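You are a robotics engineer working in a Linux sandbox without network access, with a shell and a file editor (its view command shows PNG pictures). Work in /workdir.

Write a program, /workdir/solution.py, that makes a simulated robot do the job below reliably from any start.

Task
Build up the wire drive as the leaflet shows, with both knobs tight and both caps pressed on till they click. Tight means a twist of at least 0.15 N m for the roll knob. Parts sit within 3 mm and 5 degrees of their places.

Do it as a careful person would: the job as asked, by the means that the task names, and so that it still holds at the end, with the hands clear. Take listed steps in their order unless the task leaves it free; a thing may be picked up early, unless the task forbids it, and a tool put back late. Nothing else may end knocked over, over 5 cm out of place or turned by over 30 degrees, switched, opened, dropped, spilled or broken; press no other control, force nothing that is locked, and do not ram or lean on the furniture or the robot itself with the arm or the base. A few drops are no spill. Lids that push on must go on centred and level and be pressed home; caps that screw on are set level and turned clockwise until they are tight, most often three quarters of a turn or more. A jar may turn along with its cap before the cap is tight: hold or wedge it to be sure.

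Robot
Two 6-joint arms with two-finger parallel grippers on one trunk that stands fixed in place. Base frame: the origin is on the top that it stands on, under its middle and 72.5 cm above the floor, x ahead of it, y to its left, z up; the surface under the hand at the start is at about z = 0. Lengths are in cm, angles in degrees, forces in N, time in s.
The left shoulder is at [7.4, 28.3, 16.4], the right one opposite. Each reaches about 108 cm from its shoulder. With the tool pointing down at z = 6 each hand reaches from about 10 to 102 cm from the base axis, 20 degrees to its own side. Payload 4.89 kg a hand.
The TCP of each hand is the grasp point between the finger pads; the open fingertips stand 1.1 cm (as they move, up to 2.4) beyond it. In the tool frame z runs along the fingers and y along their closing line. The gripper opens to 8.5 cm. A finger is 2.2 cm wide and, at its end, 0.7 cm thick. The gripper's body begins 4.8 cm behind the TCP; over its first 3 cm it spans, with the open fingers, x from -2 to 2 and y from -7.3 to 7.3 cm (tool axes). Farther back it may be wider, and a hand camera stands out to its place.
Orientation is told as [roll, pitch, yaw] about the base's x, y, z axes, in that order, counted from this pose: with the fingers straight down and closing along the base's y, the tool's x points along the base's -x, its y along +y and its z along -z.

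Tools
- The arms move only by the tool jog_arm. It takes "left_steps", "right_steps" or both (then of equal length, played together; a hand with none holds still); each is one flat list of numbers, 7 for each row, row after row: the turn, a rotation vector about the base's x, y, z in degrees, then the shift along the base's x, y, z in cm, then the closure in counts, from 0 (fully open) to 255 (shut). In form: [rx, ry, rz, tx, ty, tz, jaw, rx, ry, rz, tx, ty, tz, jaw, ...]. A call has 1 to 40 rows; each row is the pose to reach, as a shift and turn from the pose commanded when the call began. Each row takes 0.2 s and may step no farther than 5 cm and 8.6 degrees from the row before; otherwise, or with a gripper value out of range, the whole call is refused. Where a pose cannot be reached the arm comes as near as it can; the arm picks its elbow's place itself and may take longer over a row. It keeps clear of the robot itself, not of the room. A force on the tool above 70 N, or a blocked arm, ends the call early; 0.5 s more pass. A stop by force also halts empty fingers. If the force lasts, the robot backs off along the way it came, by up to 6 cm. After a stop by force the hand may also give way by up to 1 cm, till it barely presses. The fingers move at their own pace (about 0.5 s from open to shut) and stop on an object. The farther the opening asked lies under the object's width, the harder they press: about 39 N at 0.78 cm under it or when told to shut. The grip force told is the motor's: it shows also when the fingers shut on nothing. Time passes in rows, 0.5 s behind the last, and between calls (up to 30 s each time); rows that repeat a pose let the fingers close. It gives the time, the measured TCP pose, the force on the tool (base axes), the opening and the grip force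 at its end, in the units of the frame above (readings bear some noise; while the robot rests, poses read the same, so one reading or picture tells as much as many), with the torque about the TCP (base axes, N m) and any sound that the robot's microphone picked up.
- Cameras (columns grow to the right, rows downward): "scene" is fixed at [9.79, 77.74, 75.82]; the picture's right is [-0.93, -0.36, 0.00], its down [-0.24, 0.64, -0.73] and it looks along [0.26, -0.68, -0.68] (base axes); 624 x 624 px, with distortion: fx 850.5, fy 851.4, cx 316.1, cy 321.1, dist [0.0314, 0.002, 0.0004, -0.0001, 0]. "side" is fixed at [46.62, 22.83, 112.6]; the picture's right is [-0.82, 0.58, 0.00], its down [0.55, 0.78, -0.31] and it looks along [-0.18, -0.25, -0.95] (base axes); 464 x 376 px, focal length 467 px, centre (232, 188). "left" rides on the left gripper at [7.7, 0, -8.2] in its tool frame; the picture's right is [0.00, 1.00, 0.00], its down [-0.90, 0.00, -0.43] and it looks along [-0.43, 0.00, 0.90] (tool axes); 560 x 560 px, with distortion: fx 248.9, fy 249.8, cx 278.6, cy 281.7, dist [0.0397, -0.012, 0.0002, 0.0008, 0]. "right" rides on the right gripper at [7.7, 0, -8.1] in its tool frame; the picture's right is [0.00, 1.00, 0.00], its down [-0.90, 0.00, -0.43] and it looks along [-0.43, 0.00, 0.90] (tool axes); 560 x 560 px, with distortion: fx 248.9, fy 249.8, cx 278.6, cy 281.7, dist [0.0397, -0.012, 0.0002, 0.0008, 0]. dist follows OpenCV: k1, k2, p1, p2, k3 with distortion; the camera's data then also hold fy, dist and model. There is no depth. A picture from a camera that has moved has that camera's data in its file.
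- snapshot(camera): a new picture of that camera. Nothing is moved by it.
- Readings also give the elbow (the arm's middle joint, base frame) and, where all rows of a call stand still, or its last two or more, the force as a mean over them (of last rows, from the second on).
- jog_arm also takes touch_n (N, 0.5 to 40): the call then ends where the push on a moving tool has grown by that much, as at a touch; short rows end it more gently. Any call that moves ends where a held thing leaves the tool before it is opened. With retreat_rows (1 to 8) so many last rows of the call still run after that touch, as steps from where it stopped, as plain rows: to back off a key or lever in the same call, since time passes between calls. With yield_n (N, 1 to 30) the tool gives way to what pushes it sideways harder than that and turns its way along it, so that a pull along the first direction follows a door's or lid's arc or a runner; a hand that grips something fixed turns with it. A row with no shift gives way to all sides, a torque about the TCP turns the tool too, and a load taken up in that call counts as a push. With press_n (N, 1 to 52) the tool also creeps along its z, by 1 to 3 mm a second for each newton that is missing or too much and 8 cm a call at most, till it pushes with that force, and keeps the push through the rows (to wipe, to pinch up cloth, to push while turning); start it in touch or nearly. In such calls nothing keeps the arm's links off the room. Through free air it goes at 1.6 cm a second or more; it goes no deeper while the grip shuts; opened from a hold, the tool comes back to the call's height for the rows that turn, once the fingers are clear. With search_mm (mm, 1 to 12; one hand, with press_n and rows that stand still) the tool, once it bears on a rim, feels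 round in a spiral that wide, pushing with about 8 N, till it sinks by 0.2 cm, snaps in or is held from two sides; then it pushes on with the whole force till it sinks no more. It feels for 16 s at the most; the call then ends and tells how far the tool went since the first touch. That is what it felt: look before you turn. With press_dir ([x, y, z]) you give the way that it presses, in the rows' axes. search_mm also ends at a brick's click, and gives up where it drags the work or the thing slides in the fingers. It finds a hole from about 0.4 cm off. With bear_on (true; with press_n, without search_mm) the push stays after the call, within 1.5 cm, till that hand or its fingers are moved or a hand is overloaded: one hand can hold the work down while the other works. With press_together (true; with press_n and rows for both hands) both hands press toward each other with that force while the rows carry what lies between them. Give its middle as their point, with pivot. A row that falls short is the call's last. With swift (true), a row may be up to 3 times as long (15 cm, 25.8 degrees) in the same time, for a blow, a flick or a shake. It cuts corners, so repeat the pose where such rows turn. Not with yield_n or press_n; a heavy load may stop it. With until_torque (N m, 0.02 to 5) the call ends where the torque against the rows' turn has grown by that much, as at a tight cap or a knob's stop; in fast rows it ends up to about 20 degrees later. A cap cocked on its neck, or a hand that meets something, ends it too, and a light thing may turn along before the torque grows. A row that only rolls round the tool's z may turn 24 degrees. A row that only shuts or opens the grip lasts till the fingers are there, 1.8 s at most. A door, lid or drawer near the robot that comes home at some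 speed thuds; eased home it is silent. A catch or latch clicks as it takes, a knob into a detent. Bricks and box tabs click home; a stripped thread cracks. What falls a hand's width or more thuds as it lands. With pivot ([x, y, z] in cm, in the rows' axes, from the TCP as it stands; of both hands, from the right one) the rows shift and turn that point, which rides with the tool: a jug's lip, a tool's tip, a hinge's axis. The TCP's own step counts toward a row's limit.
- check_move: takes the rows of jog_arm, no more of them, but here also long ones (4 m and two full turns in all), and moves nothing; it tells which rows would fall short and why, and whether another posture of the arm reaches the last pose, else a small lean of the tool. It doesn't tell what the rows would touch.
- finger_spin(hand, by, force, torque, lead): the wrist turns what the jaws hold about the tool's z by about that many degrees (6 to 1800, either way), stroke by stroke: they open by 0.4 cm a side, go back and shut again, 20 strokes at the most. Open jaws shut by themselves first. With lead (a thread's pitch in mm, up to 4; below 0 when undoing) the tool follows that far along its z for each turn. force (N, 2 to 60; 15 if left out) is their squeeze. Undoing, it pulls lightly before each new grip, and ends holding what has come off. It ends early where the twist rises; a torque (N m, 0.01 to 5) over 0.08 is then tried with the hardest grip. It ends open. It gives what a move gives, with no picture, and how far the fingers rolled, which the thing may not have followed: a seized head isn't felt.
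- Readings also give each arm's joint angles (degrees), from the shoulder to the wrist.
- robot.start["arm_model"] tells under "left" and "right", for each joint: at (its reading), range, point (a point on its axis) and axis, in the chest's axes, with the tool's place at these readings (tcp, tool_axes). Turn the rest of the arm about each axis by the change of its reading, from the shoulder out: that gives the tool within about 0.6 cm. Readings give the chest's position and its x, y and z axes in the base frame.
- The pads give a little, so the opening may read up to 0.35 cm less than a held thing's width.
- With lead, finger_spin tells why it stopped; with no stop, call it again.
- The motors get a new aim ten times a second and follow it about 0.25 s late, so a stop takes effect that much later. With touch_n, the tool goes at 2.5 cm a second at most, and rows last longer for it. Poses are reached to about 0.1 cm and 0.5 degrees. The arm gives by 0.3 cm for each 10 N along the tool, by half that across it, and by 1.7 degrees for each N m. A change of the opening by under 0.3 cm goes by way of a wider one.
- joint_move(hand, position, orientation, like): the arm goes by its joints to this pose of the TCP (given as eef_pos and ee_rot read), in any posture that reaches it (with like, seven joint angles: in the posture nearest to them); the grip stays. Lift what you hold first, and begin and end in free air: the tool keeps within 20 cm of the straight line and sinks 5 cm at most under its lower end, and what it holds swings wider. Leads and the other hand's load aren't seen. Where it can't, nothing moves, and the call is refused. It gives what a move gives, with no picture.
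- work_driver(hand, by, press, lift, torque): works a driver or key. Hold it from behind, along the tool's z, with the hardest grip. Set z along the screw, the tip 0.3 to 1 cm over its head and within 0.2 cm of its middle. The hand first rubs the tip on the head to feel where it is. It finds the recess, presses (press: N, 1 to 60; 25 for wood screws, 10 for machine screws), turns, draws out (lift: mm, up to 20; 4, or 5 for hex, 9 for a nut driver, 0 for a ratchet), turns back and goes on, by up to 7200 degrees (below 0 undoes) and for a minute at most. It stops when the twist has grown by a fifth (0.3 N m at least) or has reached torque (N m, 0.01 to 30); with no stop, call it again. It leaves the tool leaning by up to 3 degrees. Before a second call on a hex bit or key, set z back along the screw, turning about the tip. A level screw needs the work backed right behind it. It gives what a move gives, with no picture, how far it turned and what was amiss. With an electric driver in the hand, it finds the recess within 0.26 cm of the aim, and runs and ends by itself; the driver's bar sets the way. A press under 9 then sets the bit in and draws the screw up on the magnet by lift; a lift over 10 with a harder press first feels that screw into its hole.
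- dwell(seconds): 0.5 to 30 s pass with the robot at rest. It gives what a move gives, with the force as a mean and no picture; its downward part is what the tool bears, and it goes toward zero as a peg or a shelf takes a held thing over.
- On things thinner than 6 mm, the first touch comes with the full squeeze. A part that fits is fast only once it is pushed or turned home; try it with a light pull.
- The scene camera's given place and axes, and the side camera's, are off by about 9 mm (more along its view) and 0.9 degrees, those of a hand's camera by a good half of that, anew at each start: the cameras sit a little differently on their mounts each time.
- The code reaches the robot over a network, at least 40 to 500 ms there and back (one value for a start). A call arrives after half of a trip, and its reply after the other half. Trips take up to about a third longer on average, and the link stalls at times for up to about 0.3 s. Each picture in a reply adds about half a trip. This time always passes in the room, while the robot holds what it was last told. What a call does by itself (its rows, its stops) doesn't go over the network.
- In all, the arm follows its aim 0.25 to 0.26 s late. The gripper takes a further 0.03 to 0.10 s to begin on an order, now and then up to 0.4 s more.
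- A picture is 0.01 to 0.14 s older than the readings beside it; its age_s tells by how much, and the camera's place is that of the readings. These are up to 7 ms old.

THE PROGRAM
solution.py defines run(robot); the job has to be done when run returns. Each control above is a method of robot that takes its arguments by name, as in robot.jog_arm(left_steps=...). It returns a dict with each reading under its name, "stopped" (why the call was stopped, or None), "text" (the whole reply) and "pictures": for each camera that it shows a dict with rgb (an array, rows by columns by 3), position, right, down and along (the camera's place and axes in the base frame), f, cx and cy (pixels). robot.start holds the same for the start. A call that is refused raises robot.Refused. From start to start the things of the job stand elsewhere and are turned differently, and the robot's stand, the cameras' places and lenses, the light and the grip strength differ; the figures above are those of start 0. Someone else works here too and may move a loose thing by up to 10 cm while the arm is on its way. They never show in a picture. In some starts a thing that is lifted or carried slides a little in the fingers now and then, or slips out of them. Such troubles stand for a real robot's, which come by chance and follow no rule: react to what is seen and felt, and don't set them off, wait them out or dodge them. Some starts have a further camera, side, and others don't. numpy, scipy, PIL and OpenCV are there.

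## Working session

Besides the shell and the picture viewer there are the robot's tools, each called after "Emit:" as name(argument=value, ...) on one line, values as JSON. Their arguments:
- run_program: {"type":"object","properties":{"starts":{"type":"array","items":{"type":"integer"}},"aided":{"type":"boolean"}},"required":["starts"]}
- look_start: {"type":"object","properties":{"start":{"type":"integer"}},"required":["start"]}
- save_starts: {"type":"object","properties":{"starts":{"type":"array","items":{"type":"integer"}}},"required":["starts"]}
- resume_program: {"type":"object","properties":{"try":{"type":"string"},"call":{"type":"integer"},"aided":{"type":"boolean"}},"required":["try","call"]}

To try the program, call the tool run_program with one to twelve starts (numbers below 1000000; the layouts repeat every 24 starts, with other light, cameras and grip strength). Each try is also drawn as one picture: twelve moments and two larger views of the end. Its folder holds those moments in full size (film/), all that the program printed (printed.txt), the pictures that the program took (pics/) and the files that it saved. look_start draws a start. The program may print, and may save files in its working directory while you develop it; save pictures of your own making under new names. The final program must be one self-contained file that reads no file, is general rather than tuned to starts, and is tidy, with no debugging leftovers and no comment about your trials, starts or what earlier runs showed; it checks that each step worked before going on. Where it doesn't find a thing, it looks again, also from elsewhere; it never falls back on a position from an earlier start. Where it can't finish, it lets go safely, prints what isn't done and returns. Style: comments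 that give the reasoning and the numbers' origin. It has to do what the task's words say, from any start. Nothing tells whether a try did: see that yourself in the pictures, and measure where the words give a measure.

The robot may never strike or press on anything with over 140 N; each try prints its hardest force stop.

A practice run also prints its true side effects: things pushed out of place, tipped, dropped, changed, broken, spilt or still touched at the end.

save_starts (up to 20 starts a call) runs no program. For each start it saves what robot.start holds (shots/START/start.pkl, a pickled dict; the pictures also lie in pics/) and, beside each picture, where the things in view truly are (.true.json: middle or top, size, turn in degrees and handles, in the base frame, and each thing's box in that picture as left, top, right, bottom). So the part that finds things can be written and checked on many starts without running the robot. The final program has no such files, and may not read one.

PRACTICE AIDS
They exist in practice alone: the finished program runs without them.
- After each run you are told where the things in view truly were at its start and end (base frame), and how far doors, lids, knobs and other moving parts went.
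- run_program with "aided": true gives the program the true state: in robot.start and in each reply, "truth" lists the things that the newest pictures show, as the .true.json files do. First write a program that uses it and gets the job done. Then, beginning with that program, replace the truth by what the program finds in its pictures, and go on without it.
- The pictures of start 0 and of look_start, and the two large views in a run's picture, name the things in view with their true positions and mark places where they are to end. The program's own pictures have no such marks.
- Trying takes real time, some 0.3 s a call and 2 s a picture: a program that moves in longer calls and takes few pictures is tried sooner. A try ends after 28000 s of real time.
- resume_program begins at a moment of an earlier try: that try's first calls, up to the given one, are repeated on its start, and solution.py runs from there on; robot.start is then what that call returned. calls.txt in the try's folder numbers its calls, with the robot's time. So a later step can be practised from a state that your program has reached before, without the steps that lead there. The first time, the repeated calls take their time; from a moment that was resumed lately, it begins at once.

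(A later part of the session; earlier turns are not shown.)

Emit:
run_program(starts=[1048,1049,1050,1051,1052,1053,1054,1055,1056,1057,1058,1059])

```text
start 1048: the program ran to its end; ended at 1088 s after 429 calls; force stops 0; side effects: none; picture: runs/055_start1048/film.png
truly, at the start (base frame, cm): wire guide middle [42.5, -3.9, 1.2], turned 101.0 degrees; wire guide middle [47.0, -24.5, 1.2], turned -109.0 degrees; wire guide middle [18.0, -44.8, 1.2], turned 135.0 degrees; roll spacer middle [17.3, -23.0, 0.4], turned 45.0 degrees; drive roll middle [37.9, 0.1, 0.6], turned 10.0 degrees; pressure arm middle [11.0, -3.0, 1.5], turned -13.0 degrees; pressure roll middle [30.0, 12.6, 0.6], turned 88.0 degrees; roll spacer middle [53.7, -33.0, 0.4], turned 158.0 degrees; drive roll middle [28.0, -52.5, 0.6], turned 60.0 degrees; pressure arm middle [25.3, -32.5, 1.5], turned -17.0 degrees; pressure roll middle [24.3, -39.6, 0.6], turned 124.0 degrees; drive guard middle [51.4, -54.0, 1.4], turned -26.0 degrees; roll knob middle [15.0, -15.2, 0.8], turned 134.0 degrees; axle cap middle [12.2, -9.7, 0.7], turned -35.0 degrees; roll knob middle [53.1, -26.7, 0.8], turned -77.0 degrees; axle cap middle [22.3, -19.9, 0.7], turned 104.0 degrees
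truly, at the end (base frame, cm): wire guide middle [35.0, -19.9, 7.2], turned 90.0 degrees; wire guide middle [35.0, -12.0, 7.2], turned -90.0 degrees; wire guide middle [35.0, -28.0, 7.2], turned -90.0 degrees; roll spacer middle [33.0, -16.3, 6.4], turned 75.0 degrees; drive roll middle [33.0, -23.7, 7.4], turned -1.0 degrees; pressure arm middle [38.1, -25.6, 7.5], turned -48.0 degrees; pressure roll middle [36.5, -23.8, 7.4], turned 105.0 degrees; roll spacer middle [33.0, -23.6, 6.4], turned -148.0 degrees; drive roll middle [33.0, -16.3, 7.4], turned 90.0 degrees; pressure arm middle [38.2, -14.3, 7.5], turned 50.0 degrees; pressure roll middle [36.6, -16.3, 7.4], turned -179.0 degrees; drive guard middle [35.6, -20.0, 12.0], turned -90.0 degrees; roll knob middle [33.0, -23.7, 8.8], turned 81.0 degrees; axle cap middle [36.6, -16.3, 8.7], turned -63.0 degrees; roll knob middle [33.0, -16.3, 8.8], turned -76.0 degrees; axle cap middle [36.4, -23.7, 8.7], turned 90.0 degrees
The wire drive is built up.

start 1049: the program ran to its end; ended at 948 s after 382 calls; force stops 0; side effects: none; picture: runs/055_start1049/film.png
truly, at the start (base frame, cm): wire guide middle [23.7, 8.0, 1.2], turned 162.0 degrees; wire guide middle [10.6, 24.2, 1.2], turned 31.0 degrees; wire guide middle [39.3, -9.6, 1.2], turned -167.0 degrees; roll spacer middle [46.2, 23.4, 0.4], turned 171.0 degrees; drive roll middle [26.2, 37.5, 0.6], turned 178.0 degrees; pressure arm middle [42.9, 36.7, 1.5], turned -8.0 degrees; pressure roll middle [32.2, 22.3, 0.6], turned -173.0 degrees; roll spacer middle [37.3, -20.5, 0.4], turned 18.0 degrees; drive roll middle [8.0, -9.6, 0.6], turned 69.0 degrees; pressure arm middle [16.2, -12.6, 1.5], turned 70.0 degrees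; pressure roll middle [50.3, -25.9, 0.6], turned -13.0 degrees; drive guard middle [54.7, -9.1, 1.4], turned 59.0 degrees; roll knob middle [14.7, 15.8, 0.8], turned 20.0 degrees; axle cap middle [19.2, 18.8, 0.7], turned -59.0 degrees; roll knob middle [22.5, -5.7, 0.8], turned -37.0 degrees; axle cap middle [19.9, -31.8, 0.7], turned 118.0 degrees
truly, at the end (base frame, cm): wire guide middle [35.0, 5.0, 7.2], turned 90.0 degrees; wire guide middle [35.0, 13.0, 7.2], turned 90.0 degrees; wire guide middle [35.0, -3.0, 7.2], turned -91.0 degrees; roll spacer middle [33.0, 8.6, 6.4], turned 134.0 degrees; drive roll middle [33.0, 8.7, 7.4], turned 180.0 degrees; pressure arm middle [38.2, -0.6, 7.5], turned -50.0 degrees; pressure roll middle [36.6, 1.2, 7.4], turned 148.0 degrees; roll spacer middle [33.0, 1.4, 6.4], turned 60.0 degrees; drive roll middle [33.0, 1.3, 7.4], turned 0.0 degrees; pressure arm middle [38.2, 10.7, 7.5], turned 51.0 degrees; pressure roll middle [36.6, 8.7, 7.4], turned 24.0 degrees; drive guard middle [35.6, 5.0, 12.0], turned -90.0 degrees; roll knob middle [33.0, 1.3, 8.8], turned 0.0 degrees; axle cap middle [36.6, 1.3, 8.7], turned -59.0 degrees; roll knob middle [33.0, 8.7, 8.8], turned -57.0 degrees; axle cap middle [36.6, 8.7, 8.7], turned 152.0 degrees
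The wire drive is built up.

start 1050: the program ran to its end; ended at 906 s after 383 calls; force stops 0; side effects: none; picture: runs/055_start1050/film.png
truly, at the start (base frame, cm): wire guide middle [29.5, 25.9, 1.2], turned -13.0 degrees; wire guide middle [10.1, -9.3, 1.2], turned -29.0 degrees; wire guide middle [32.5, 14.1, 1.2], turned 3.0 degrees; roll spacer middle [23.6, 15.8, 0.4], turned -46.0 degrees; drive roll middle [21.8, -16.3, 0.6], turned -33.0 degrees; pressure arm middle [17.7, 13.3, 1.5], turned -64.0 degrees; pressure roll middle [37.2, 22.8, 0.6], turned -137.0 degrees; roll spacer middle [28.3, -34.6, 0.4], turned -142.0 degrees; drive roll middle [31.7, -20.5, 0.6], turned 161.0 degrees; pressure arm middle [19.9, -26.2, 1.5], turned -147.0 degrees; pressure roll middle [44.4, -4.1, 0.6], turned -122.0 degrees; drive guard middle [48.0, -21.9, 1.4], turned -159.0 degrees; roll knob middle [22.2, 27.8, 0.8], turned 9.0 degrees; axle cap middle [30.3, 29.2, 0.7], turned 90.0 degrees; roll knob middle [18.2, -0.1, 0.8], turned -43.0 degrees; axle cap middle [9.9, -13.9, 0.7], turned 145.0 degrees
truly, at the end (base frame, cm): wire guide middle [30.0, -8.0, 7.2], turned -90.0 degrees; wire guide middle [30.0, 0.0, 7.2], turned -90.0 degrees; wire guide middle [30.0, 8.0, 7.2], turned -90.0 degrees; roll spacer middle [27.9, -3.8, 6.4], turned -75.0 degrees; drive roll middle [28.0, 3.7, 7.4], turned -90.0 degrees; pressure arm middle [33.2, -5.6, 7.5], turned -50.0 degrees; pressure roll middle [31.6, -3.7, 7.4], turned -169.0 degrees; roll spacer middle [28.0, 3.6, 6.4], turned -68.0 degrees; drive roll middle [28.0, -3.7, 7.4], turned 180.0 degrees; pressure arm middle [33.2, 5.6, 7.5], turned 50.0 degrees; pressure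 roll middle [31.6, 3.7, 7.4], turned -48.0 degrees; drive guard middle [30.6, 0.0, 12.0], turned -90.0 degrees; roll knob middle [28.0, 3.7, 8.8], turned -60.0 degrees; axle cap middle [31.6, 3.7, 8.7], turned 50.0 degrees; roll knob middle [28.0, -3.7, 8.8], turned -84.0 degrees; axle cap middle [31.6, -3.7, 8.7], turned 129.0 degrees
The wire drive is built up.

start 1051: the program ran to its end; ended at 955 s after 408 calls; force stops 0; side effects: none; picture: runs/055_start1051/film.png
truly, at the start (base frame, cm): wire guide middle [47.3, 8.2, 1.2], turned -123.0 degrees; wire guide middle [29.0, 10.2, 1.2], turned 115.0 degrees; wire guide middle [36.9, -20.7, 1.2], turned -78.0 degrees; roll spacer middle [25.8, -11.2, 0.4], turned -171.0 degrees; drive roll middle [20.5, 15.2, 0.6], turned -98.0 degrees; pressure arm middle [46.5, 18.2, 1.5], turned 86.0 degrees; pressure roll middle [12.8, -6.4, 0.6], turned 55.0 degrees; roll spacer middle [29.1, -24.8, 0.4], turned -74.0 degrees; drive roll middle [13.8, -20.7, 0.6], turned -160.0 degrees; pressure arm middle [21.5, -22.6, 1.5], turned -57.0 degrees; pressure roll middle [33.7, -32.0, 0.6], turned 141.0 degrees; drive guard middle [56.2, -21.8, 1.4], turned -46.0 degrees; roll knob middle [39.7, 17.9, 0.8], turned -179.0 degrees; axle cap middle [34.4, 18.6, 0.7], turned 151.0 degrees; roll knob middle [24.4, 8.1, 0.8], turned 89.0 degrees; axle cap middle [21.6, -2.2, 0.7], turned 84.0 degrees
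truly, at the end (base frame, cm): wire guide middle [35.0, -5.0, 7.2], turned -90.0 degrees; wire guide middle [35.0, -13.0, 7.2], turned 90.0 degrees; wire guide middle [35.0, 3.0, 7.2], turned -90.0 degrees; roll spacer middle [33.1, -1.3, 6.4], turned 130.0 degrees; drive roll middle [32.9, -8.7, 7.4], turned -90.0 degrees; pressure arm middle [38.2, -10.6, 7.5], turned -51.0 degrees; pressure roll middle [36.6, -8.6, 7.4], turned 27.0 degrees; roll spacer middle [33.0, -8.7, 6.4], turned -44.0 degrees; drive roll middle [32.9, -1.3, 7.4], turned 180.0 degrees; pressure arm middle [38.2, 0.6, 7.5], turned 51.0 degrees; pressure roll middle [36.6, -1.3, 7.4], turned 171.0 degrees; drive guard middle [35.7, -5.0, 12.0], turned -90.0 degrees; roll knob middle [33.0, -8.7, 8.8], turned 130.0 degrees; axle cap middle [36.6, -1.3, 8.7], turned 135.0 degrees; roll knob middle [33.0, -1.3, 8.8], turned 66.0 degrees; axle cap middle [36.6, -8.7, 8.7], turned 69.0 degrees
Trouble: a drive roll is not where it was.
The wire drive is built up.

start 1052: the program ran to its end; ended at 944 s after 377 calls; force stops 0; side effects: none; picture: runs/055_start1052/film.png
truly, at the start (base frame, cm): wire guide middle [21.6, -10.8, 1.2], turned -119.0 degrees; wire guide middle [36.6, 1.7, 1.2], turned -61.0 degrees; wire guide middle [27.2, -2.7, 1.2], turned 150.0 degrees; roll spacer middle [29.7, 3.8, 0.4], turned 59.0 degrees; drive roll middle [13.8, -9.5, 0.6], turned -38.0 degrees; pressure arm middle [14.8, 1.3, 1.5], turned -152.0 degrees; pressure roll middle [35.2, 12.8, 0.6], turned -99.0 degrees; roll spacer middle [21.2, -29.5, 0.4], turned 1.0 degrees; drive roll middle [52.3, -20.7, 0.6], turned 140.0 degrees; pressure arm middle [37.8, -39.9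, 1.5], turned -174.0 degrees; pressure roll middle [18.8, -37.6, 0.6], turned -132.0 degrees; drive guard middle [57.9, -47.0, 1.4], turned -92.0 degrees; roll knob middle [35.8, -3.3, 0.8], turned 25.0 degrees; axle cap middle [25.9, 10.9, 0.7], turned -162.0 degrees; roll knob middle [45.9, -42.6, 0.8], turned -1.0 degrees; axle cap middle [24.1, -25.6, 0.7], turned 106.0 degrees
truly, at the end (base frame, cm): wire guide middle [35.0, -12.0, 7.2], turned -90.0 degrees; wire guide middle [35.0, -28.0, 7.2], turned -90.0 degrees; wire guide middle [35.0, -20.0, 7.2], turned 90.0 degrees; roll spacer middle [32.9, -23.7, 6.4], turned 29.0 degrees; drive roll middle [32.9, -23.7, 7.4], turned -91.0 degrees; pressure arm middle [38.2, -14.4, 7.5], turned 51.0 degrees; pressure roll middle [36.6, -23.7, 7.4], turned -99.0 degrees; roll spacer middle [33.0, -16.3, 6.4], turned 90.0 degrees; drive roll middle [33.0, -16.3, 7.4], turned 90.0 degrees; pressure arm middle [38.2, -25.6, 7.5], turned -50.0 degrees; pressure roll middle [36.7, -16.3, 7.4], turned -72.0 degrees; drive guard middle [35.7, -20.0, 12.0], turned -90.0 degrees; roll knob middle [33.0, -16.3, 8.8], turned -15.0 degrees; axle cap middle [36.6, -23.7, 8.7], turned -171.0 degrees; roll knob middle [33.0, -23.7, 8.8], turned 7.0 degrees; axle cap middle [36.7, -16.3, 8.7], turned 106.0 degrees
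The wire drive is built up.

start 1053: the program ran to its end; ended at 1065 s after 403 calls; force stops 0; side effects: none; picture: runs/055_start1053/film.png
truly, at the start (base frame, cm): wire guide middle [9.8, -27.3, 1.2], turned 145.0 degrees; wire guide middle [34.2, 5.3, 1.2], turned 59.0 degrees; wire guide middle [43.6, -11.1, 1.2], turned 110.0 degrees; roll spacer middle [42.8, -5.2, 0.4], turned 46.0 degrees; drive roll middle [23.9, 17.0, 0.6], turned -99.0 degrees; pressure arm middle [21.2, 1.9, 1.5], turned 142.0 degrees; pressure roll middle [42.1, 8.7, 0.6], turned -50.0 degrees; roll spacer middle [14.6, -0.4, 0.4], turned -161.0 degrees; drive roll middle [15.8, -13.3, 0.6], turned 71.0 degrees; pressure arm middle [40.4, -51.4, 1.5], turned 14.0 degrees; pressure roll middle [28.8, -29.6, 0.6], turned 104.0 degrees; drive guard middle [49.5, -34.4, 1.4], turned -166.0 degrees; roll knob middle [42.6, 1.9, 0.8], turned -115.0 degrees; axle cap middle [33.1, 12.1, 0.7], turned 66.0 degrees; roll knob middle [21.0, -44.0, 0.8], turned -80.0 degrees; axle cap middle [31.6, -44.3, 0.7], turned -119.0 degrees
truly, at the end (base frame, cm): wire guide middle [30.0, -23.0, 7.2], turned 90.0 degrees; wire guide middle [30.0, -15.0, 7.2], turned 90.0 degrees; wire guide middle [30.0, -7.0, 7.2], turned 90.0 degrees; roll spacer middle [28.0, -18.7, 6.4], turned 63.0 degrees; drive roll middle [28.0, -18.7, 7.4], turned -90.0 degrees; pressure arm middle [33.2, -9.4, 7.5], turned 51.0 degrees; pressure roll middle [31.7, -18.7, 7.4], turned -78.0 degrees; roll spacer middle [28.0, -11.3, 6.4], turned -176.0 degrees; drive roll middle [28.0, -11.3, 7.4], turned 0.0 degrees; pressure arm middle [33.2, -20.6, 7.5], turned -50.0 degrees;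 pressure roll middle [31.6, -11.3, 7.4], turned 131.0 degrees; drive guard middle [30.7, -15.0, 12.0], turned -90.0 degrees; roll knob middle [28.0, -18.7, 8.8], turned -166.0 degrees; axle cap middle [31.6, -11.3, 8.7], turned 50.0 degrees; roll knob middle [28.0, -11.3, 8.8], turned -6.0 degrees; axle cap middle [31.6, -18.7, 8.7], turned -59.0 degrees
The wire drive is built up.

start 1054: the program ran to its end; ended at 1026 s after 407 calls; force stops 0; side effects: none; picture: runs/055_start1054/film.png
truly, at the start (base frame, cm): wire guide middle [27.4, -32.9, 1.2], turned 99.0 degrees; wire guide middle [43.0, -40.7, 1.2], turned 170.0 degrees; wire guide middle [19.2, -11.7, 1.2], turned 138.0 degrees; roll spacer middle [19.2, 1.1, 0.4], turned 139.0 degrees; drive roll middle [27.4, -1.5, 0.6], turned 178.0 degrees; pressure arm middle [29.8, 3.5, 1.5], turned 6.0 degrees; pressure roll middle [51.9, -17.5, 0.6], turned 4.0 degrees; roll spacer middle [23.5, -7.9, 0.4], turned -14.0 degrees; drive roll middle [16.3, -36.3, 0.6], turned -107.0 degrees; pressure arm middle [28.0, -40.9, 1.5], turned 91.0 degrees; pressure roll middle [22.1, -28.4, 0.6], turned 13.0 degrees; drive guard middle [61.1, -38.5, 1.4], turned 128.0 degrees; roll knob middle [28.6, 17.0, 0.8], turned -59.0 degrees; axle cap middle [19.1, 15.7, 0.7], turned 141.0 degrees; roll knob middle [46.7, -52.6, 0.8], turned -98.0 degrees; axle cap middle [52.7, -22.7, 0.7], turned -119.0 degrees
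truly, at the end (base frame, cm): wire guide middle [35.0, -7.0, 7.2], turned 90.0 degrees; wire guide middle [35.0, -23.0, 7.2], turned -90.0 degrees; wire guide middle [35.0, -15.0, 7.2], turned 90.0 degrees; roll spacer middle [33.0, -11.2, 6.4], turned 138.0 degrees; drive roll middle [33.0, -18.7, 7.4], turned 180.0 degrees; pressure arm middle [38.2, -20.6, 7.5], turned -51.0 degrees; pressure roll middle [36.6, -18.6, 7.4], turned -22.0 degrees; roll spacer middle [33.1, -18.7, 6.4], turned 15.0 degrees; drive roll middle [33.0, -11.3, 7.4], turned -90.0 degrees; pressure arm middle [38.2, -9.4, 7.5], turned 51.0 degrees; pressure roll middle [36.7, -11.3, 7.4], turned 44.0 degrees; drive guard middle [35.6, -14.9, 12.0], turned -90.0 degrees; roll knob middle [33.0, -18.7, 8.8], turned -113.0 degrees; axle cap middle [36.7, -11.3, 8.7], turned 141.0 degrees; roll knob middle [33.0, -11.3, 8.8], turned -67.0 degrees; axle cap middle [36.7, -18.6, 8.7], turned -113.0 degrees
The wire drive is built up.

start 1055: the program ran to its end; ended at 910 s after 400 calls; force stops 0; side effects: none; picture: runs/055_start1055/film.png
truly, at the start (base frame, cm): wire guide middle [30.4, 17.1, 1.2], turned -21.0 degrees; wire guide middle [38.1, -30.8, 1.2], turned -173.0 degrees; wire guide middle [43.5, 13.0, 1.2], turned 125.0 degrees; roll spacer middle [21.8, 8.5, 0.4], turned -179.0 degrees; drive roll middle [24.7, 14.7, 0.6], turned -86.0 degrees; pressure arm middle [21.3, 0.5, 1.5], turned 166.0 degrees; pressure roll middle [16.1, 23.8, 0.6], turned -123.0 degrees; roll spacer middle [28.9, -33.4, 0.4], turned 167.0 degrees; drive roll middle [46.7, 2.7, 0.6], turned -44.0 degrees; pressure arm middle [26.1, -21.4, 1.5], turned -153.0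 degrees; pressure roll middle [22.8, -11.8, 0.6], turned -165.0 degrees; drive guard middle [54.6, -24.4, 1.4], turned -6.0 degrees; roll knob middle [47.7, 11.5, 0.8], turned -102.0 degrees; axle cap middle [27.8, 8.8, 0.7], turned -136.0 degrees; roll knob middle [15.8, -9.4, 0.8], turned -96.0 degrees; axle cap middle [23.7, -33.5, 0.7], turned 117.0 degrees
truly, at the end (base frame, cm): wire guide middle [35.0, -13.0, 7.2], turned -90.0 degrees; wire guide middle [35.0, -5.0, 7.2], turned -90.0 degrees; wire guide middle [35.0, 3.0, 7.2], turned 90.0 degrees; roll spacer middle [33.0, -8.7, 6.4], turned 166.0 degrees; drive roll middle [33.0, -8.7, 7.4], turned -90.0 degrees; pressure arm middle [38.2, 0.6, 7.5], turned 50.0 degrees; pressure roll middle [36.6, -1.3, 7.4], turned -92.0 degrees; roll spacer middle [33.0, -1.3, 6.4], turned -116.0 degrees; drive roll middle [33.0, -1.3, 7.4], turned -92.0 degrees; pressure arm middle [38.2, -10.7, 7.5], turned -50.0 degrees; pressure roll middle [36.6, -8.7, 7.4], turned -179.0 degrees; drive guard middle [35.6, -5.0, 12.0], turned -90.0 degrees; roll knob middle [33.0, -1.3, 8.8], turned -145.0 degrees; axle cap middle [36.5, -8.8, 8.7], turned -151.0 degrees; roll knob middle [33.0, -8.7, 8.8], turned -134.0 degrees; axle cap middle [36.6, -1.3, 8.7], turned 152.0 degrees
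The wire drive is built up.

start 1056: the program ran to its end; ended at 1020 s after 371 calls; force stops 0; side effects: none; picture: runs/055_start1056/film.png
truly, at the start (base frame, cm): wire guide middle [35.4, 25.8, 1.2], turned -77.0 degrees; wire guide middle [17.5, 22.4, 1.2], turned -33.0 degrees; wire guide middle [37.9, 21.1, 1.2], turned 71.0 degrees; roll spacer middle [26.6, 21.8, 0.4], turned -59.0 degrees; drive roll middle [32.4, 17.4, 0.6], turned 1.0 degrees; pressure arm middle [11.0, 11.8, 1.5], turned -116.0 degrees; pressure roll middle [40.0, 15.6, 0.6], turned 32.0 degrees; roll spacer middle [15.2, 0.9, 0.4], turned 17.0 degrees; drive roll middle [21.9, -25.9, 0.6], turned -174.0 degrees; pressure arm middle [33.7, -25.6, 1.5], turned 175.0 degrees; pressure roll middle [27.9, -34.3, 0.6], turned 45.0 degrees; drive guard middle [52.1, -25.8, 1.4], turned 12.0 degrees; roll knob middle [18.5, 10.9, 0.8], turned 13.0 degrees; axle cap middle [3.4, 12.6, 0.7], turned -160.0 degrees; roll knob middle [14.5, -14.7, 0.8], turned 111.0 degrees; axle cap middle [46.5, -3.9, 0.7], turned 105.0 degrees
truly, at the end (base frame, cm): wire guide middle [30.0, -8.0, 7.2], turned -90.0 degrees; wire guide middle [30.0, 8.0, 7.2], turned -90.0 degrees; wire guide middle [30.0, 0.0, 7.2], turned 90.0 degrees; drive roll middle [28.0, -3.7, 7.4], turned -90.0 degrees; pressure arm middle [33.2, -5.6, 7.5], turned -51.0 degrees; pressure roll middle [31.6, -3.7, 7.4], turned 2.0 degrees; drive roll middle [28.0, 3.7, 7.4], turned 180.0 degrees; pressure arm middle [33.2, 5.6, 7.5], turned 51.0 degrees; pressure roll middle [31.6, 3.7, 7.4], turned 89.0 degrees; drive guard middle [30.7, 0.0, 12.0], turned -90.0 degrees; roll knob middle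 [28.0, -3.7, 8.8], turned -10.0 degrees; axle cap middle [31.6, -3.7, 8.7], turned -130.0 degrees; roll knob middle [28.0, 3.7, 8.8], turned 88.0 degrees
The wire drive is built up.

start 1057: the program ran to its end; ended at 1263 s after 866 calls; force stops 0; side effects: none; picture: runs/055_start1057/film.png
truly, at the start (base frame, cm): wire guide middle [32.8, 30.1, 1.2], turned 101.0 degrees; wire guide middle [18.0, 6.4, 1.2], turned 127.0 degrees; wire guide middle [12.6, -0.8, 1.2], turned -176.0 degrees; roll spacer middle [6.2, -5.7, 0.4], turned -8.0 degrees; drive roll middle [24.0, -21.2, 0.6], turned -127.0 degrees; pressure arm middle [30.4, 22.1, 1.5], turned -88.0 degrees; pressure roll middle [8.5, 13.8, 0.6], turned 160.0 degrees; roll spacer middle [24.9, -28.2, 0.4], turned -70.0 degrees; drive roll middle [42.3, -3.6, 0.6], turned 6.0 degrees; pressure arm middle [32.1, -25.0, 1.5], turned -110.0 degrees; pressure roll middle [11.1, -14.7, 0.6], turned -1.0 degrees; drive guard middle [55.9, -26.1, 1.4], turned 96.0 degrees; roll knob middle [44.8, -10.7, 0.8], turned -55.0 degrees; axle cap middle [8.8, 3.7, 0.7], turned -172.0 degrees; roll knob middle [12.7, -4.7, 0.8], turned -121.0 degrees; axle cap middle [7.9, -28.5, 0.7], turned 37.0 degrees
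truly, at the end (base frame, cm): wire guide middle [30.0, 0.0, 7.2], turned 89.0 degrees; wire guide middle [30.0, -8.0, 7.2], turned 91.0 degrees; wire guide middle [30.0, 8.0, 7.2], turned -90.0 degrees; roll spacer middle [-1.7, -1.6, 0.4], turned -14.0 degrees; drive roll middle [24.0, -21.2, 0.6], turned -127.0 degrees; pressure arm middle [30.4, 22.1, 1.5], turned -88.0 degrees; pressure roll middle [8.5, 13.8, 0.6], turned 160.0 degrees; roll spacer middle [28.1, -3.7, 6.4], turned -11.0 degrees; drive roll middle [42.3, -3.6, 0.6], turned 6.0 degrees; pressure arm middle [32.1, -25.0, 1.5], turned -110.0 degrees; pressure roll middle [11.1, -14.7, 0.6], turned -1.0 degrees; drive guard middle [55.9, -26.1, 1.4], turned 96.0 degrees; roll knob middle [44.8, -10.7, 0.8], turned -55.0 degrees; axle cap middle [8.8, 3.7, 0.7], turned -172.0 degrees; roll knob middle [12.7, -4.7, 0.8], turned -121.0 degrees; axle cap middle [7.9, -28.5, 0.7], turned 37.0 degrees
Trouble: a roll spacer is not where it was.
Trouble: no roll spacer is to be seen within reach.
Trouble: no roll spacer is to be seen within reach.
Trouble: no roll spacer is to be seen within reach.
Trouble: no roll spacer is to be seen within reach.
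Trouble: no roll spacer is to be seen within reach.
Trouble: no roll spacer is to be seen within reach.
Trouble: the left arm did not get through: out of reach.
Trouble: no roll spacer is to be seen within reach.
Trouble: no roll spacer is to be seen within reach.
Trouble: no roll spacer is to be seen within reach.
Not done, still to be put in: roll spacer, pressure arm, pressure arm, drive roll, drive roll, pressure roll, pressure roll, roll knob, roll knob, axle cap, axle cap, drive guard

start 1058: the program ran to its end; ended at 1188 s after 500 calls; force stops 0; side effects: none; picture: runs/055_start1058/film.png
truly, at the start (base frame, cm): wire guide middle [16.1, -25.2, 1.2], turned -51.0 degrees; wire guide middle [46.1, -1.5, 1.2], turned 109.0 degrees; wire guide middle [34.1, -30.7, 1.2], turned -82.0 degrees; roll spacer middle [6.8, 16.8, 0.4], turned 115.0 degrees; drive roll middle [12.8, 2.2, 0.6], turned -146.0 degrees; pressure arm middle [25.3, 13.7, 1.5], turned -173.0 degrees; pressure roll middle [40.9, 25.9, 0.6], turned -114.0 degrees; roll spacer middle [27.0, 22.7, 0.4], turned -160.0 degrees; drive roll middle [14.2, -11.0, 0.6], turned 86.0 degrees; pressure arm middle [27.4, -27.4, 1.5], turned -113.0 degrees; pressure roll middle [22.0, -17.2, 0.6], turned -165.0 degrees; drive guard middle [53.8, -23.1, 1.4], turned -175.0 degrees; roll knob middle [35.9, 11.5, 0.8], turned -51.0 degrees; axle cap middle [18.5, 19.6, 0.7], turned -29.0 degrees; roll knob middle [61.0, -33.7, 0.8], turned 123.0 degrees; axle cap middle [21.9, -10.8, 0.7], turned 85.0 degrees
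truly, at the end (base frame, cm): wire guide middle [35.0, -13.0, 7.2], turned -90.0 degrees; wire guide middle [35.0, 3.0, 7.2], turned 90.0 degrees; wire guide middle [35.0, -5.0, 7.2], turned -90.0 degrees; roll spacer middle [33.0, -1.4, 6.4], turned 115.0 degrees; drive roll middle [32.9, -1.3, 7.4], turned -180.0 degrees; pressure arm middle [38.2, -10.6, 7.5], turned -51.0 degrees; pressure roll middle [36.6, -1.3, 7.4], turned -128.0 degrees; roll spacer middle [33.0, -8.8, 6.4], turned 151.0 degrees; drive roll middle [33.0, -8.7, 7.4], turned 90.0 degrees; pressure arm middle [38.2, 0.6, 7.5], turned 50.0 degrees; pressure roll middle [36.6, -8.6, 7.4], turned 149.0 degrees; drive guard middle [35.6, -5.0, 12.0], turned -90.0 degrees; roll knob middle [33.0, -8.7, 8.8], turned -117.0 degrees; axle cap middle [36.6, -1.3, 8.7], turned -45.0 degrees; roll knob middle [33.0, -1.3, 8.8], turned 151.0 degrees; axle cap middle [36.6, -8.6, 8.7], turned 69.0 degrees
Trouble: the right arm did not get through: stopped in row 8 (right hand): the held thing left the tool; the commanded pose is now the measured one.
The wire drive is built up.

start 1059: the program ran to its end; ended at 1172 s after 572 calls; force stops 0; side effects: none; picture: runs/055_start1059/film.png
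truly, at the start (base frame, cm): wire guide middle [18.4, 6.6, 1.2], turned 150.0 degrees; wire guide middle [39.5, -1.4, 1.2], turned 161.0 degrees; wire guide middle [30.7, -34.6, 1.2], turned 56.0 degrees; roll spacer middle [22.1, -1.6, 0.4], turned 19.0 degrees; drive roll middle [34.5, 12.2, 0.6], turned 150.0 degrees; pressure arm middle [18.2, -10.4, 1.5], turned 165.0 degrees; pressure roll middle [44.2, 7.1, 0.6], turned -175.0 degrees; roll spacer middle [29.4, -41.0, 0.4], turned -110.0 degrees; drive roll middle [20.9, -31.2, 0.6], turned -23.0 degrees; pressure arm middle [13.5, -20.6, 1.5], turned -18.0 degrees; pressure roll middle [55.6, -19.8, 0.6], turned -32.0 degrees; drive guard middle [55.9, -35.8, 1.4], turned 170.0 degrees; roll knob middle [29.5, 21.3, 0.8], turned 37.0 degrees; axle cap middle [30.7, -0.9, 0.7], turned 97.0 degrees; roll knob middle [35.5, -53.0, 0.8], turned -109.0 degrees; axle cap middle [23.5, -20.0, 0.7], turned 23.0 degrees
truly, at the end (base frame, cm): wire guide middle [35.0, -15.0, 7.2], turned 90.0 degrees; wire guide middle [35.0, -7.0, 7.2], turned 90.0 degrees; wire guide middle [35.0, -23.0, 7.2], turned 90.0 degrees; roll spacer middle [32.9, -18.7, 6.4], turned 18.0 degrees; drive roll middle [32.9, -18.7, 7.4], turned 180.0 degrees; pressure arm middle [38.2, -20.7, 7.5], turned -50.0 degrees; pressure roll middle [36.5, -18.7, 7.4], turned -179.0 degrees; roll spacer middle [33.0, -11.2, 6.4], turned -27.0 degrees; drive roll middle [32.9, -11.3, 7.4], turned 0.0 degrees; pressure arm middle [38.2, -9.3, 7.5], turned 50.0 degrees; pressure roll middle [36.5, -11.3, 7.4], turned -63.0 degrees; drive guard middle [35.6, -14.9, 12.0], turned -90.0 degrees; roll knob middle [33.0, -18.7, 8.8], turned -20.0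 degrees; axle cap middle [36.6, -11.2, 8.7], turned 82.0 degrees; roll knob middle [33.0, -11.3, 8.8], turned -60.0 degrees; axle cap middle [36.5, -18.8, 8.7], turned 23.0 degrees
Trouble: the wire guide does not go home.
Trouble: the right arm did not get through: stopped in row 1 (right hand): the held thing left the tool; the commanded pose is now the measured one.
Trouble: the left arm did not get through: stopped in row 7 (left hand): the held thing left the tool; the commanded pose is now the measured one.
The wire drive is built up.
```

View /workdir/runs/055_start1057/film.png

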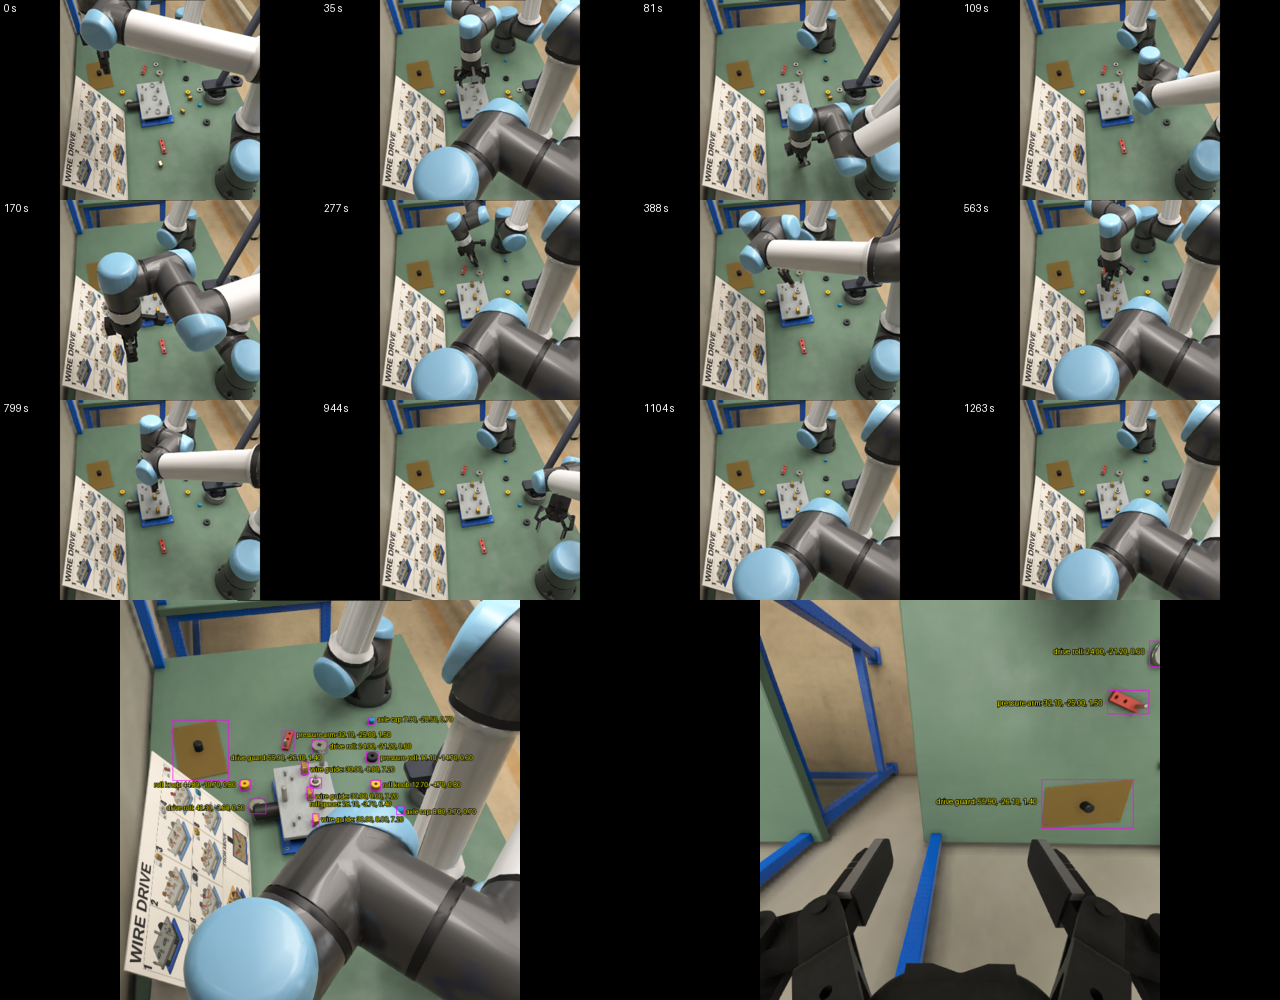

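View /workdir/runs/055_start1056/film.png

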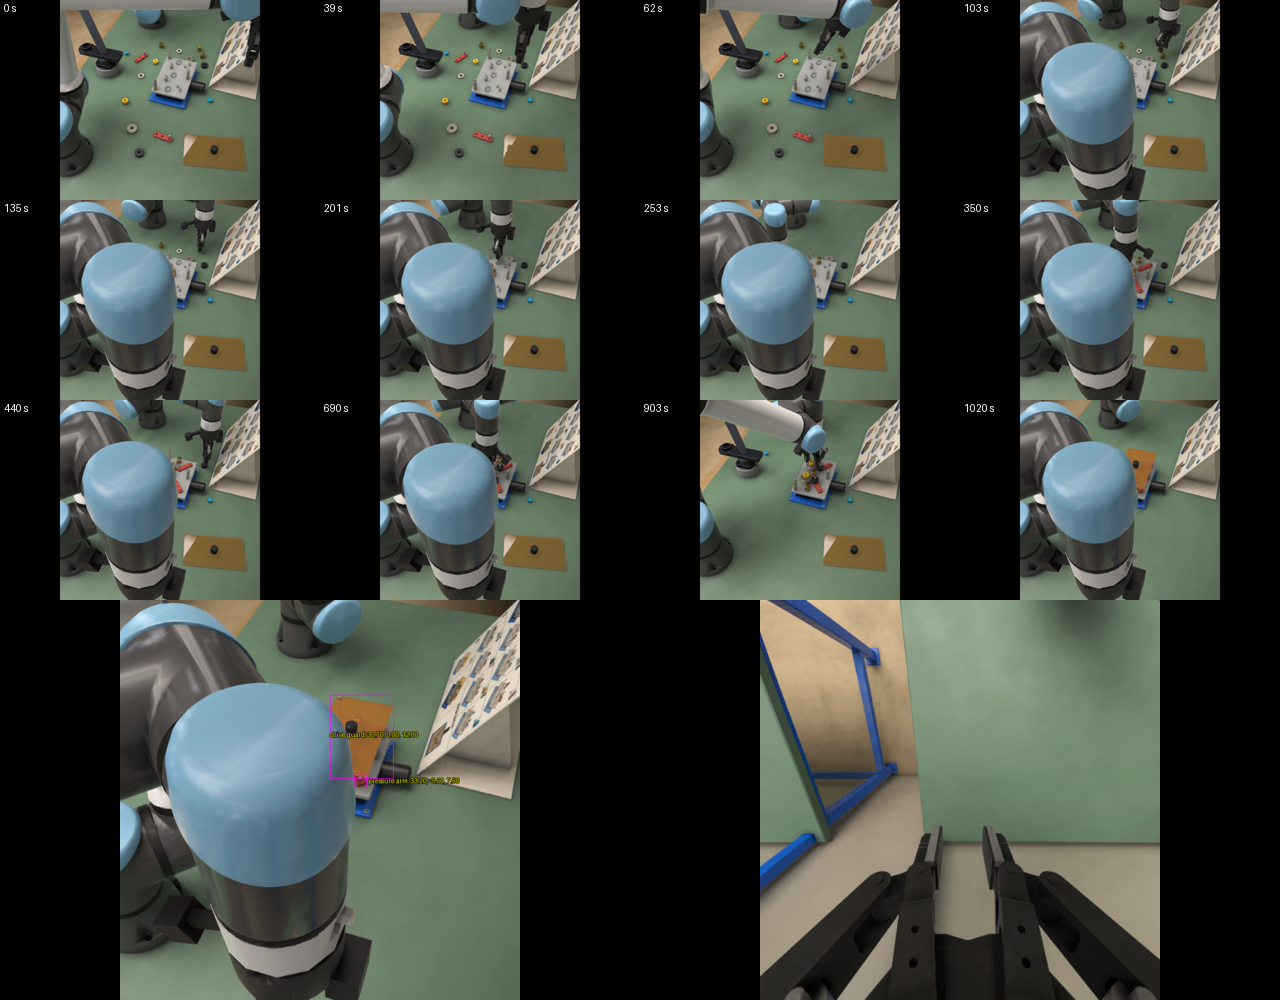

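```bash
cd /workdir && ls runs/055_start1057/ runs/055_start1057/film && ls runs/055_start1057/pics | wc -l && cat runs/055_start1057/printed.txt && grep -n "def \|^class " src/p*.py | head -150
```

```text
runs/055_start1057/:
calls.txt
film
film.png
pics
printed.txt
solution.py

runs/055_start1057/film:
00_0s.png
01_35s.png
02_81s.png
03_109s.png
04_170s.png
05_277s.png
06_388s.png
07_563s.png
08_799s.png
09_944s.png
10_1104s.png
11_1263s.png
400
Trouble: a roll spacer is not where it was.
Trouble: no roll spacer is to be seen within reach.
Trouble: no roll spacer is to be seen within reach.
Trouble: no roll spacer is to be seen within reach.
Trouble: no roll spacer is to be seen within reach.
Trouble: no roll spacer is to be seen within reach.
Trouble: no roll spacer is to be seen within reach.
Trouble: the left arm did not get through: out of reach.
Trouble: no roll spacer is to be seen within reach.
Trouble: no roll spacer is to be seen within reach.
Trouble: no roll spacer is to be seen within reach.
Not done, still to be put in: roll spacer, pressure arm, pressure arm, drive roll, drive roll, pressure roll, pressure roll, roll knob, roll knob, axle cap, axle cap, drive guard
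src/p1_core.py:17:class Failed(Exception):
src/p1_core.py:23:def turn(axis, degrees):
src/p1_core.py:27:def wrap(angle, period=360.0):
src/p1_core.py:31:def frame(position, rotation=np.eye(3)):
src/p1_core.py:37:def upright(x, y, z, yaw):
src/p1_core.py:41:def lifted(pose, height):
src/p1_core.py:45:def apply(pose, points):
src/p1_core.py:49:def inverse(pose):
src/p1_core.py:53:def nudge(step):
src/p1_core.py:58:def yaw_of(pose):
src/p1_core.py:62:def tilt_of(pose):
src/p1_core.py:66:def difference(first, second):
src/p1_core.py:75:def tool_pose(x, y, z, yaw, lean=0.0):
src/p1_core.py:86:class View:
src/p1_core.py:89:    def __init__(self, picture, arm):
src/p1_core.py:100:    def layer(self, maker):
src/p1_core.py:107:    def pose(self):
src/p1_core.py:111:    def eye(self):
src/p1_core.py:114:    def project(self, points, pose=None):
src/p1_core.py:124:    def on_level(self, pixels, z):
src/p1_core.py:132:def sample(image, pixels, mode=cv2.INTER_LINEAR):
src/p1_core.py:144:def tip_length(gap):
src/p1_core.py:149:def blend(start, end, share):
src/p1_core.py:154:def between(start, end, stride):
src/p1_core.py:160:class Arm:
src/p1_core.py:163:    def __init__(self, robot, name):
src/p1_core.py:172:    def read(self, reply):
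src/p1_core.py:180:    def look(self):
src/p1_core.py:183:    def rows(self, poses):
src/p1_core.py:193:    def can_follow(self, way):
src/p1_core.py:197:    def set_opening(self, gap):
src/p1_core.py:201:    def play(self, poses, **options):
src/p1_core.py:211:    def follow(self, way, stride=3.5, settle=0, **options):
src/p1_core.py:224:    def move(self, way, **options):
src/p1_core.py:235:    def spin(self, by, **options):
src/p1_core.py:241:    def grip(self, gap):
src/p2_shapes.py:6:class Prism:
src/p2_shapes.py:21:    def round(self):
src/p2_shapes.py:24:    def distance(self, points, endless=False):
src/p2_shapes.py:34:    def contour(self, spacing):
src/p2_shapes.py:49:    def surface(self):
src/p2_shapes.py:53:    def edges(self, eye):
src/p2_shapes.py:65:        def grazed(core, direction, side):
src/p2_shapes.py:90:def outside(a, b):
src/p2_shapes.py:95:def distance_to(shape, pose, points, endless=False):
src/p2_shapes.py:100:def screened(points, eye, shape):
src/p2_shapes.py:132:class Grip:
src/p2_shapes.py:142:class Kind:
src/p2_shapes.py:152:    def height(self):
src/p2_shapes.py:156:    def reversible(self):
src/p2_shapes.py:161:    def radius(self):
src/p2_shapes.py:200:def finger_profile(gap):
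src/p2_shapes.py:211:def silhouette(view, solids, margin):
src/p2_shapes.py:221:def finger_mask(view):
src/p2_shapes.py:227:def body_mask(view, bodies):
src/p3_fit.py:5:def contrast_image(view):
src/p3_fit.py:10:def shape_edges(shape, pose, eye):
src/p3_fit.py:23:def outline(view, shape, pose):
src/p3_fit.py:33:def match_edges(view, edges, reach, colours=None):
src/p3_fit.py:67:def fit(shape, pose, views, spread, reaches=(5, 3, 2, 1.5), colours=None, axes=np.eye(3), calibrate=()):
src/p4_find.py:5:def hues(rgb):
src/p4_find.py:11:def bench_hue(views):
src/p4_find.py:24:def colour_layers(view):
src/p4_find.py:33:    def over(value, limit, softness):
src/p4_find.py:46:class TopView:
src/p4_find.py:49:    def __init__(self, low, high, cell):
src/p4_find.py:53:    def colours(self, view, z):
src/p4_find.py:59:    def section(self, views, z):
src/p4_find.py:71:    def best_match(self, image, pattern, size, yaws):
src/p4_find.py:84:def slab(half, border):
src/p4_find.py:86:    def pattern(x, y):
src/p4_find.py:96:def calibrate(pose, views):
src/p4_find.py:104:def find_fixture(views):
src/p4_find.py:125:def find_surroundings(views):
src/p4_find.py:140:    def front_edge(x, y):
src/p4_find.py:153:def bare_spots(views):
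src/p4_find.py:161:class Part:
src/p4_find.py:169:    def body(self):
src/p4_find.py:173:    def surface(self):
src/p4_find.py:177:    def lowest(self):
src/p4_find.py:181:def hole_contrast(kind, pose, views):
src/p4_find.py:193:def squared(pose, views):
src/p4_find.py:209:def coloured_body(kind):
src/p4_find.py:215:def locate(kind, pose, views):
src/p4_find.py:226:def fit_standing(kind, pose, views, slack=0.5):
src/p4_find.py:236:def colour_share(part, views):
src/p4_find.py:248:def shows_at(part, views):
src/p4_find.py:258:def clearest_views(middle, radius, views):
src/p4_find.py:274:def identify(view, blob, views):
src/p4_find.py:297:def find_parts(views, fixed):
src/p5_plan.py:13:def hand_points(gap):
src/p5_plan.py:30:def gaps(points, obstacles):
src/p5_plan.py:35:def gap_between(points, obstacles):
src/p5_plan.py:39:def lean_of(pose):
src/p5_plan.py:43:def arm_heading(arm, pose):
src/p5_plan.py:50:def twist_of(arm, pose):
src/p5_plan.py:55:def wrist_room(arm, pose, obstacles):
src/p5_plan.py:65:def hand_room(tool, gap, obstacles):
src/p5_plan.py:69:def in_sight(tool, point, obstacles):
src/p5_plan.py:74:def drawn_back(pose, height):
src/p5_plan.py:79:def swing(arm, first, last, turning):
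src/p5_plan.py:105:def clear_ways(arm, goal, obstacles, load=np.zeros((0, 3)), lowest=TRAVEL_HEIGHT):
src/p5_plan.py:109:    def room(pose):
src/p5_plan.py:112:    def free(way, ends):
src/p5_plan.py:117:    def exits(pose, height):
src/p5_plan.py:140:class Grasp:
src/p5_plan.py:152:    def kind(self):
src/p5_plan.py:156:    def tips(self):
src/p5_plan.py:161:    def back(self):
src/p5_plan.py:166:    def rise(self):
src/p5_plan.py:171:    def top(self):
src/p5_plan.py:176:    def cover(self):
src/p5_plan.py:181:    def hold(self):
src/p5_plan.py:187:    def canted(self):
src/p5_plan.py:193:    def tool(self):
src/p5_plan.py:197:    def hover(self):
src/p5_plan.py:201:def suits(arm, tool):
src/p5_plan.py:217:def grasps(arms, part, obstacles, grips, attitudes):
src/p5_plan.py:236:def seating(kind, seat, hold, yaw):
src/p6_stray.py:5:def odd_spots(kind, views, z):
src/p6_stray.py:21:def attitudes_of(kind, step=22.5):
src/p6_stray.py:29:def edge_maps(view, colour, slack):
src/p6_stray.py:38:def rough_poses(kind, spot, floor, views):
src/p6_stray.py:64:def fit_fallen(kind, pose, floor, views):
src/p6_stray.py:82:def right_end_up(part, views):
src/p6_stray.py:84:    def merit(pose):
src/p6_stray.py:99:def search(kind, spot, views):
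src/p6_stray.py:113:def stand_ins(part):
src/p6_stray.py:130:def upright_lean(hold):
src/p6_stray.py:135:def rescue_merit(grasp):
src/p7_job.py:11:class Job:
src/p7_job.py:14:    def __init__(self, robot):
src/p7_job.py:28:    def obstacles(self, without=None):
src/p7_job.py:31:    def load(self):
src/p7_job.py:35:    def missing(self):
src/p7_job.py:41:    def way_to(self, arm, goal, lowest=TRAVEL_HEIGHT):
src/p7_job.py:44:    def travel(self, arm, goal, lowest=TRAVEL_HEIGHT):
src/p7_job.py:50:    def park(self, arm):
src/p7_job.py:56:    def use(self, arm):
src/p7_job.py:61:    def reaches(self, arm, tool):
src/p7_job.py:69:    def first_in_reach(self, options):
src/p7_job.py:83:    def look_from(self, arm, poses):
src/p7_job.py:94:    def survey(self):
src/p7_job.py:125:    def trusts(self, part, earlier):
src/p7_job.py:131:    def map_surroundings(self, fixture, views):
src/p7_job.py:136:    def confirm(self, part, view):
src/p7_job.py:157:    def hide_known(self, kind, views, fixture=FIXTURE):
src/p7_job.py:163:    def inspect(self, kind, spot):
src/p7_job.py:176:    def hunt(self, kind, views, close_ups):
src/p7_job.py:189:    def recover(self, part):
```

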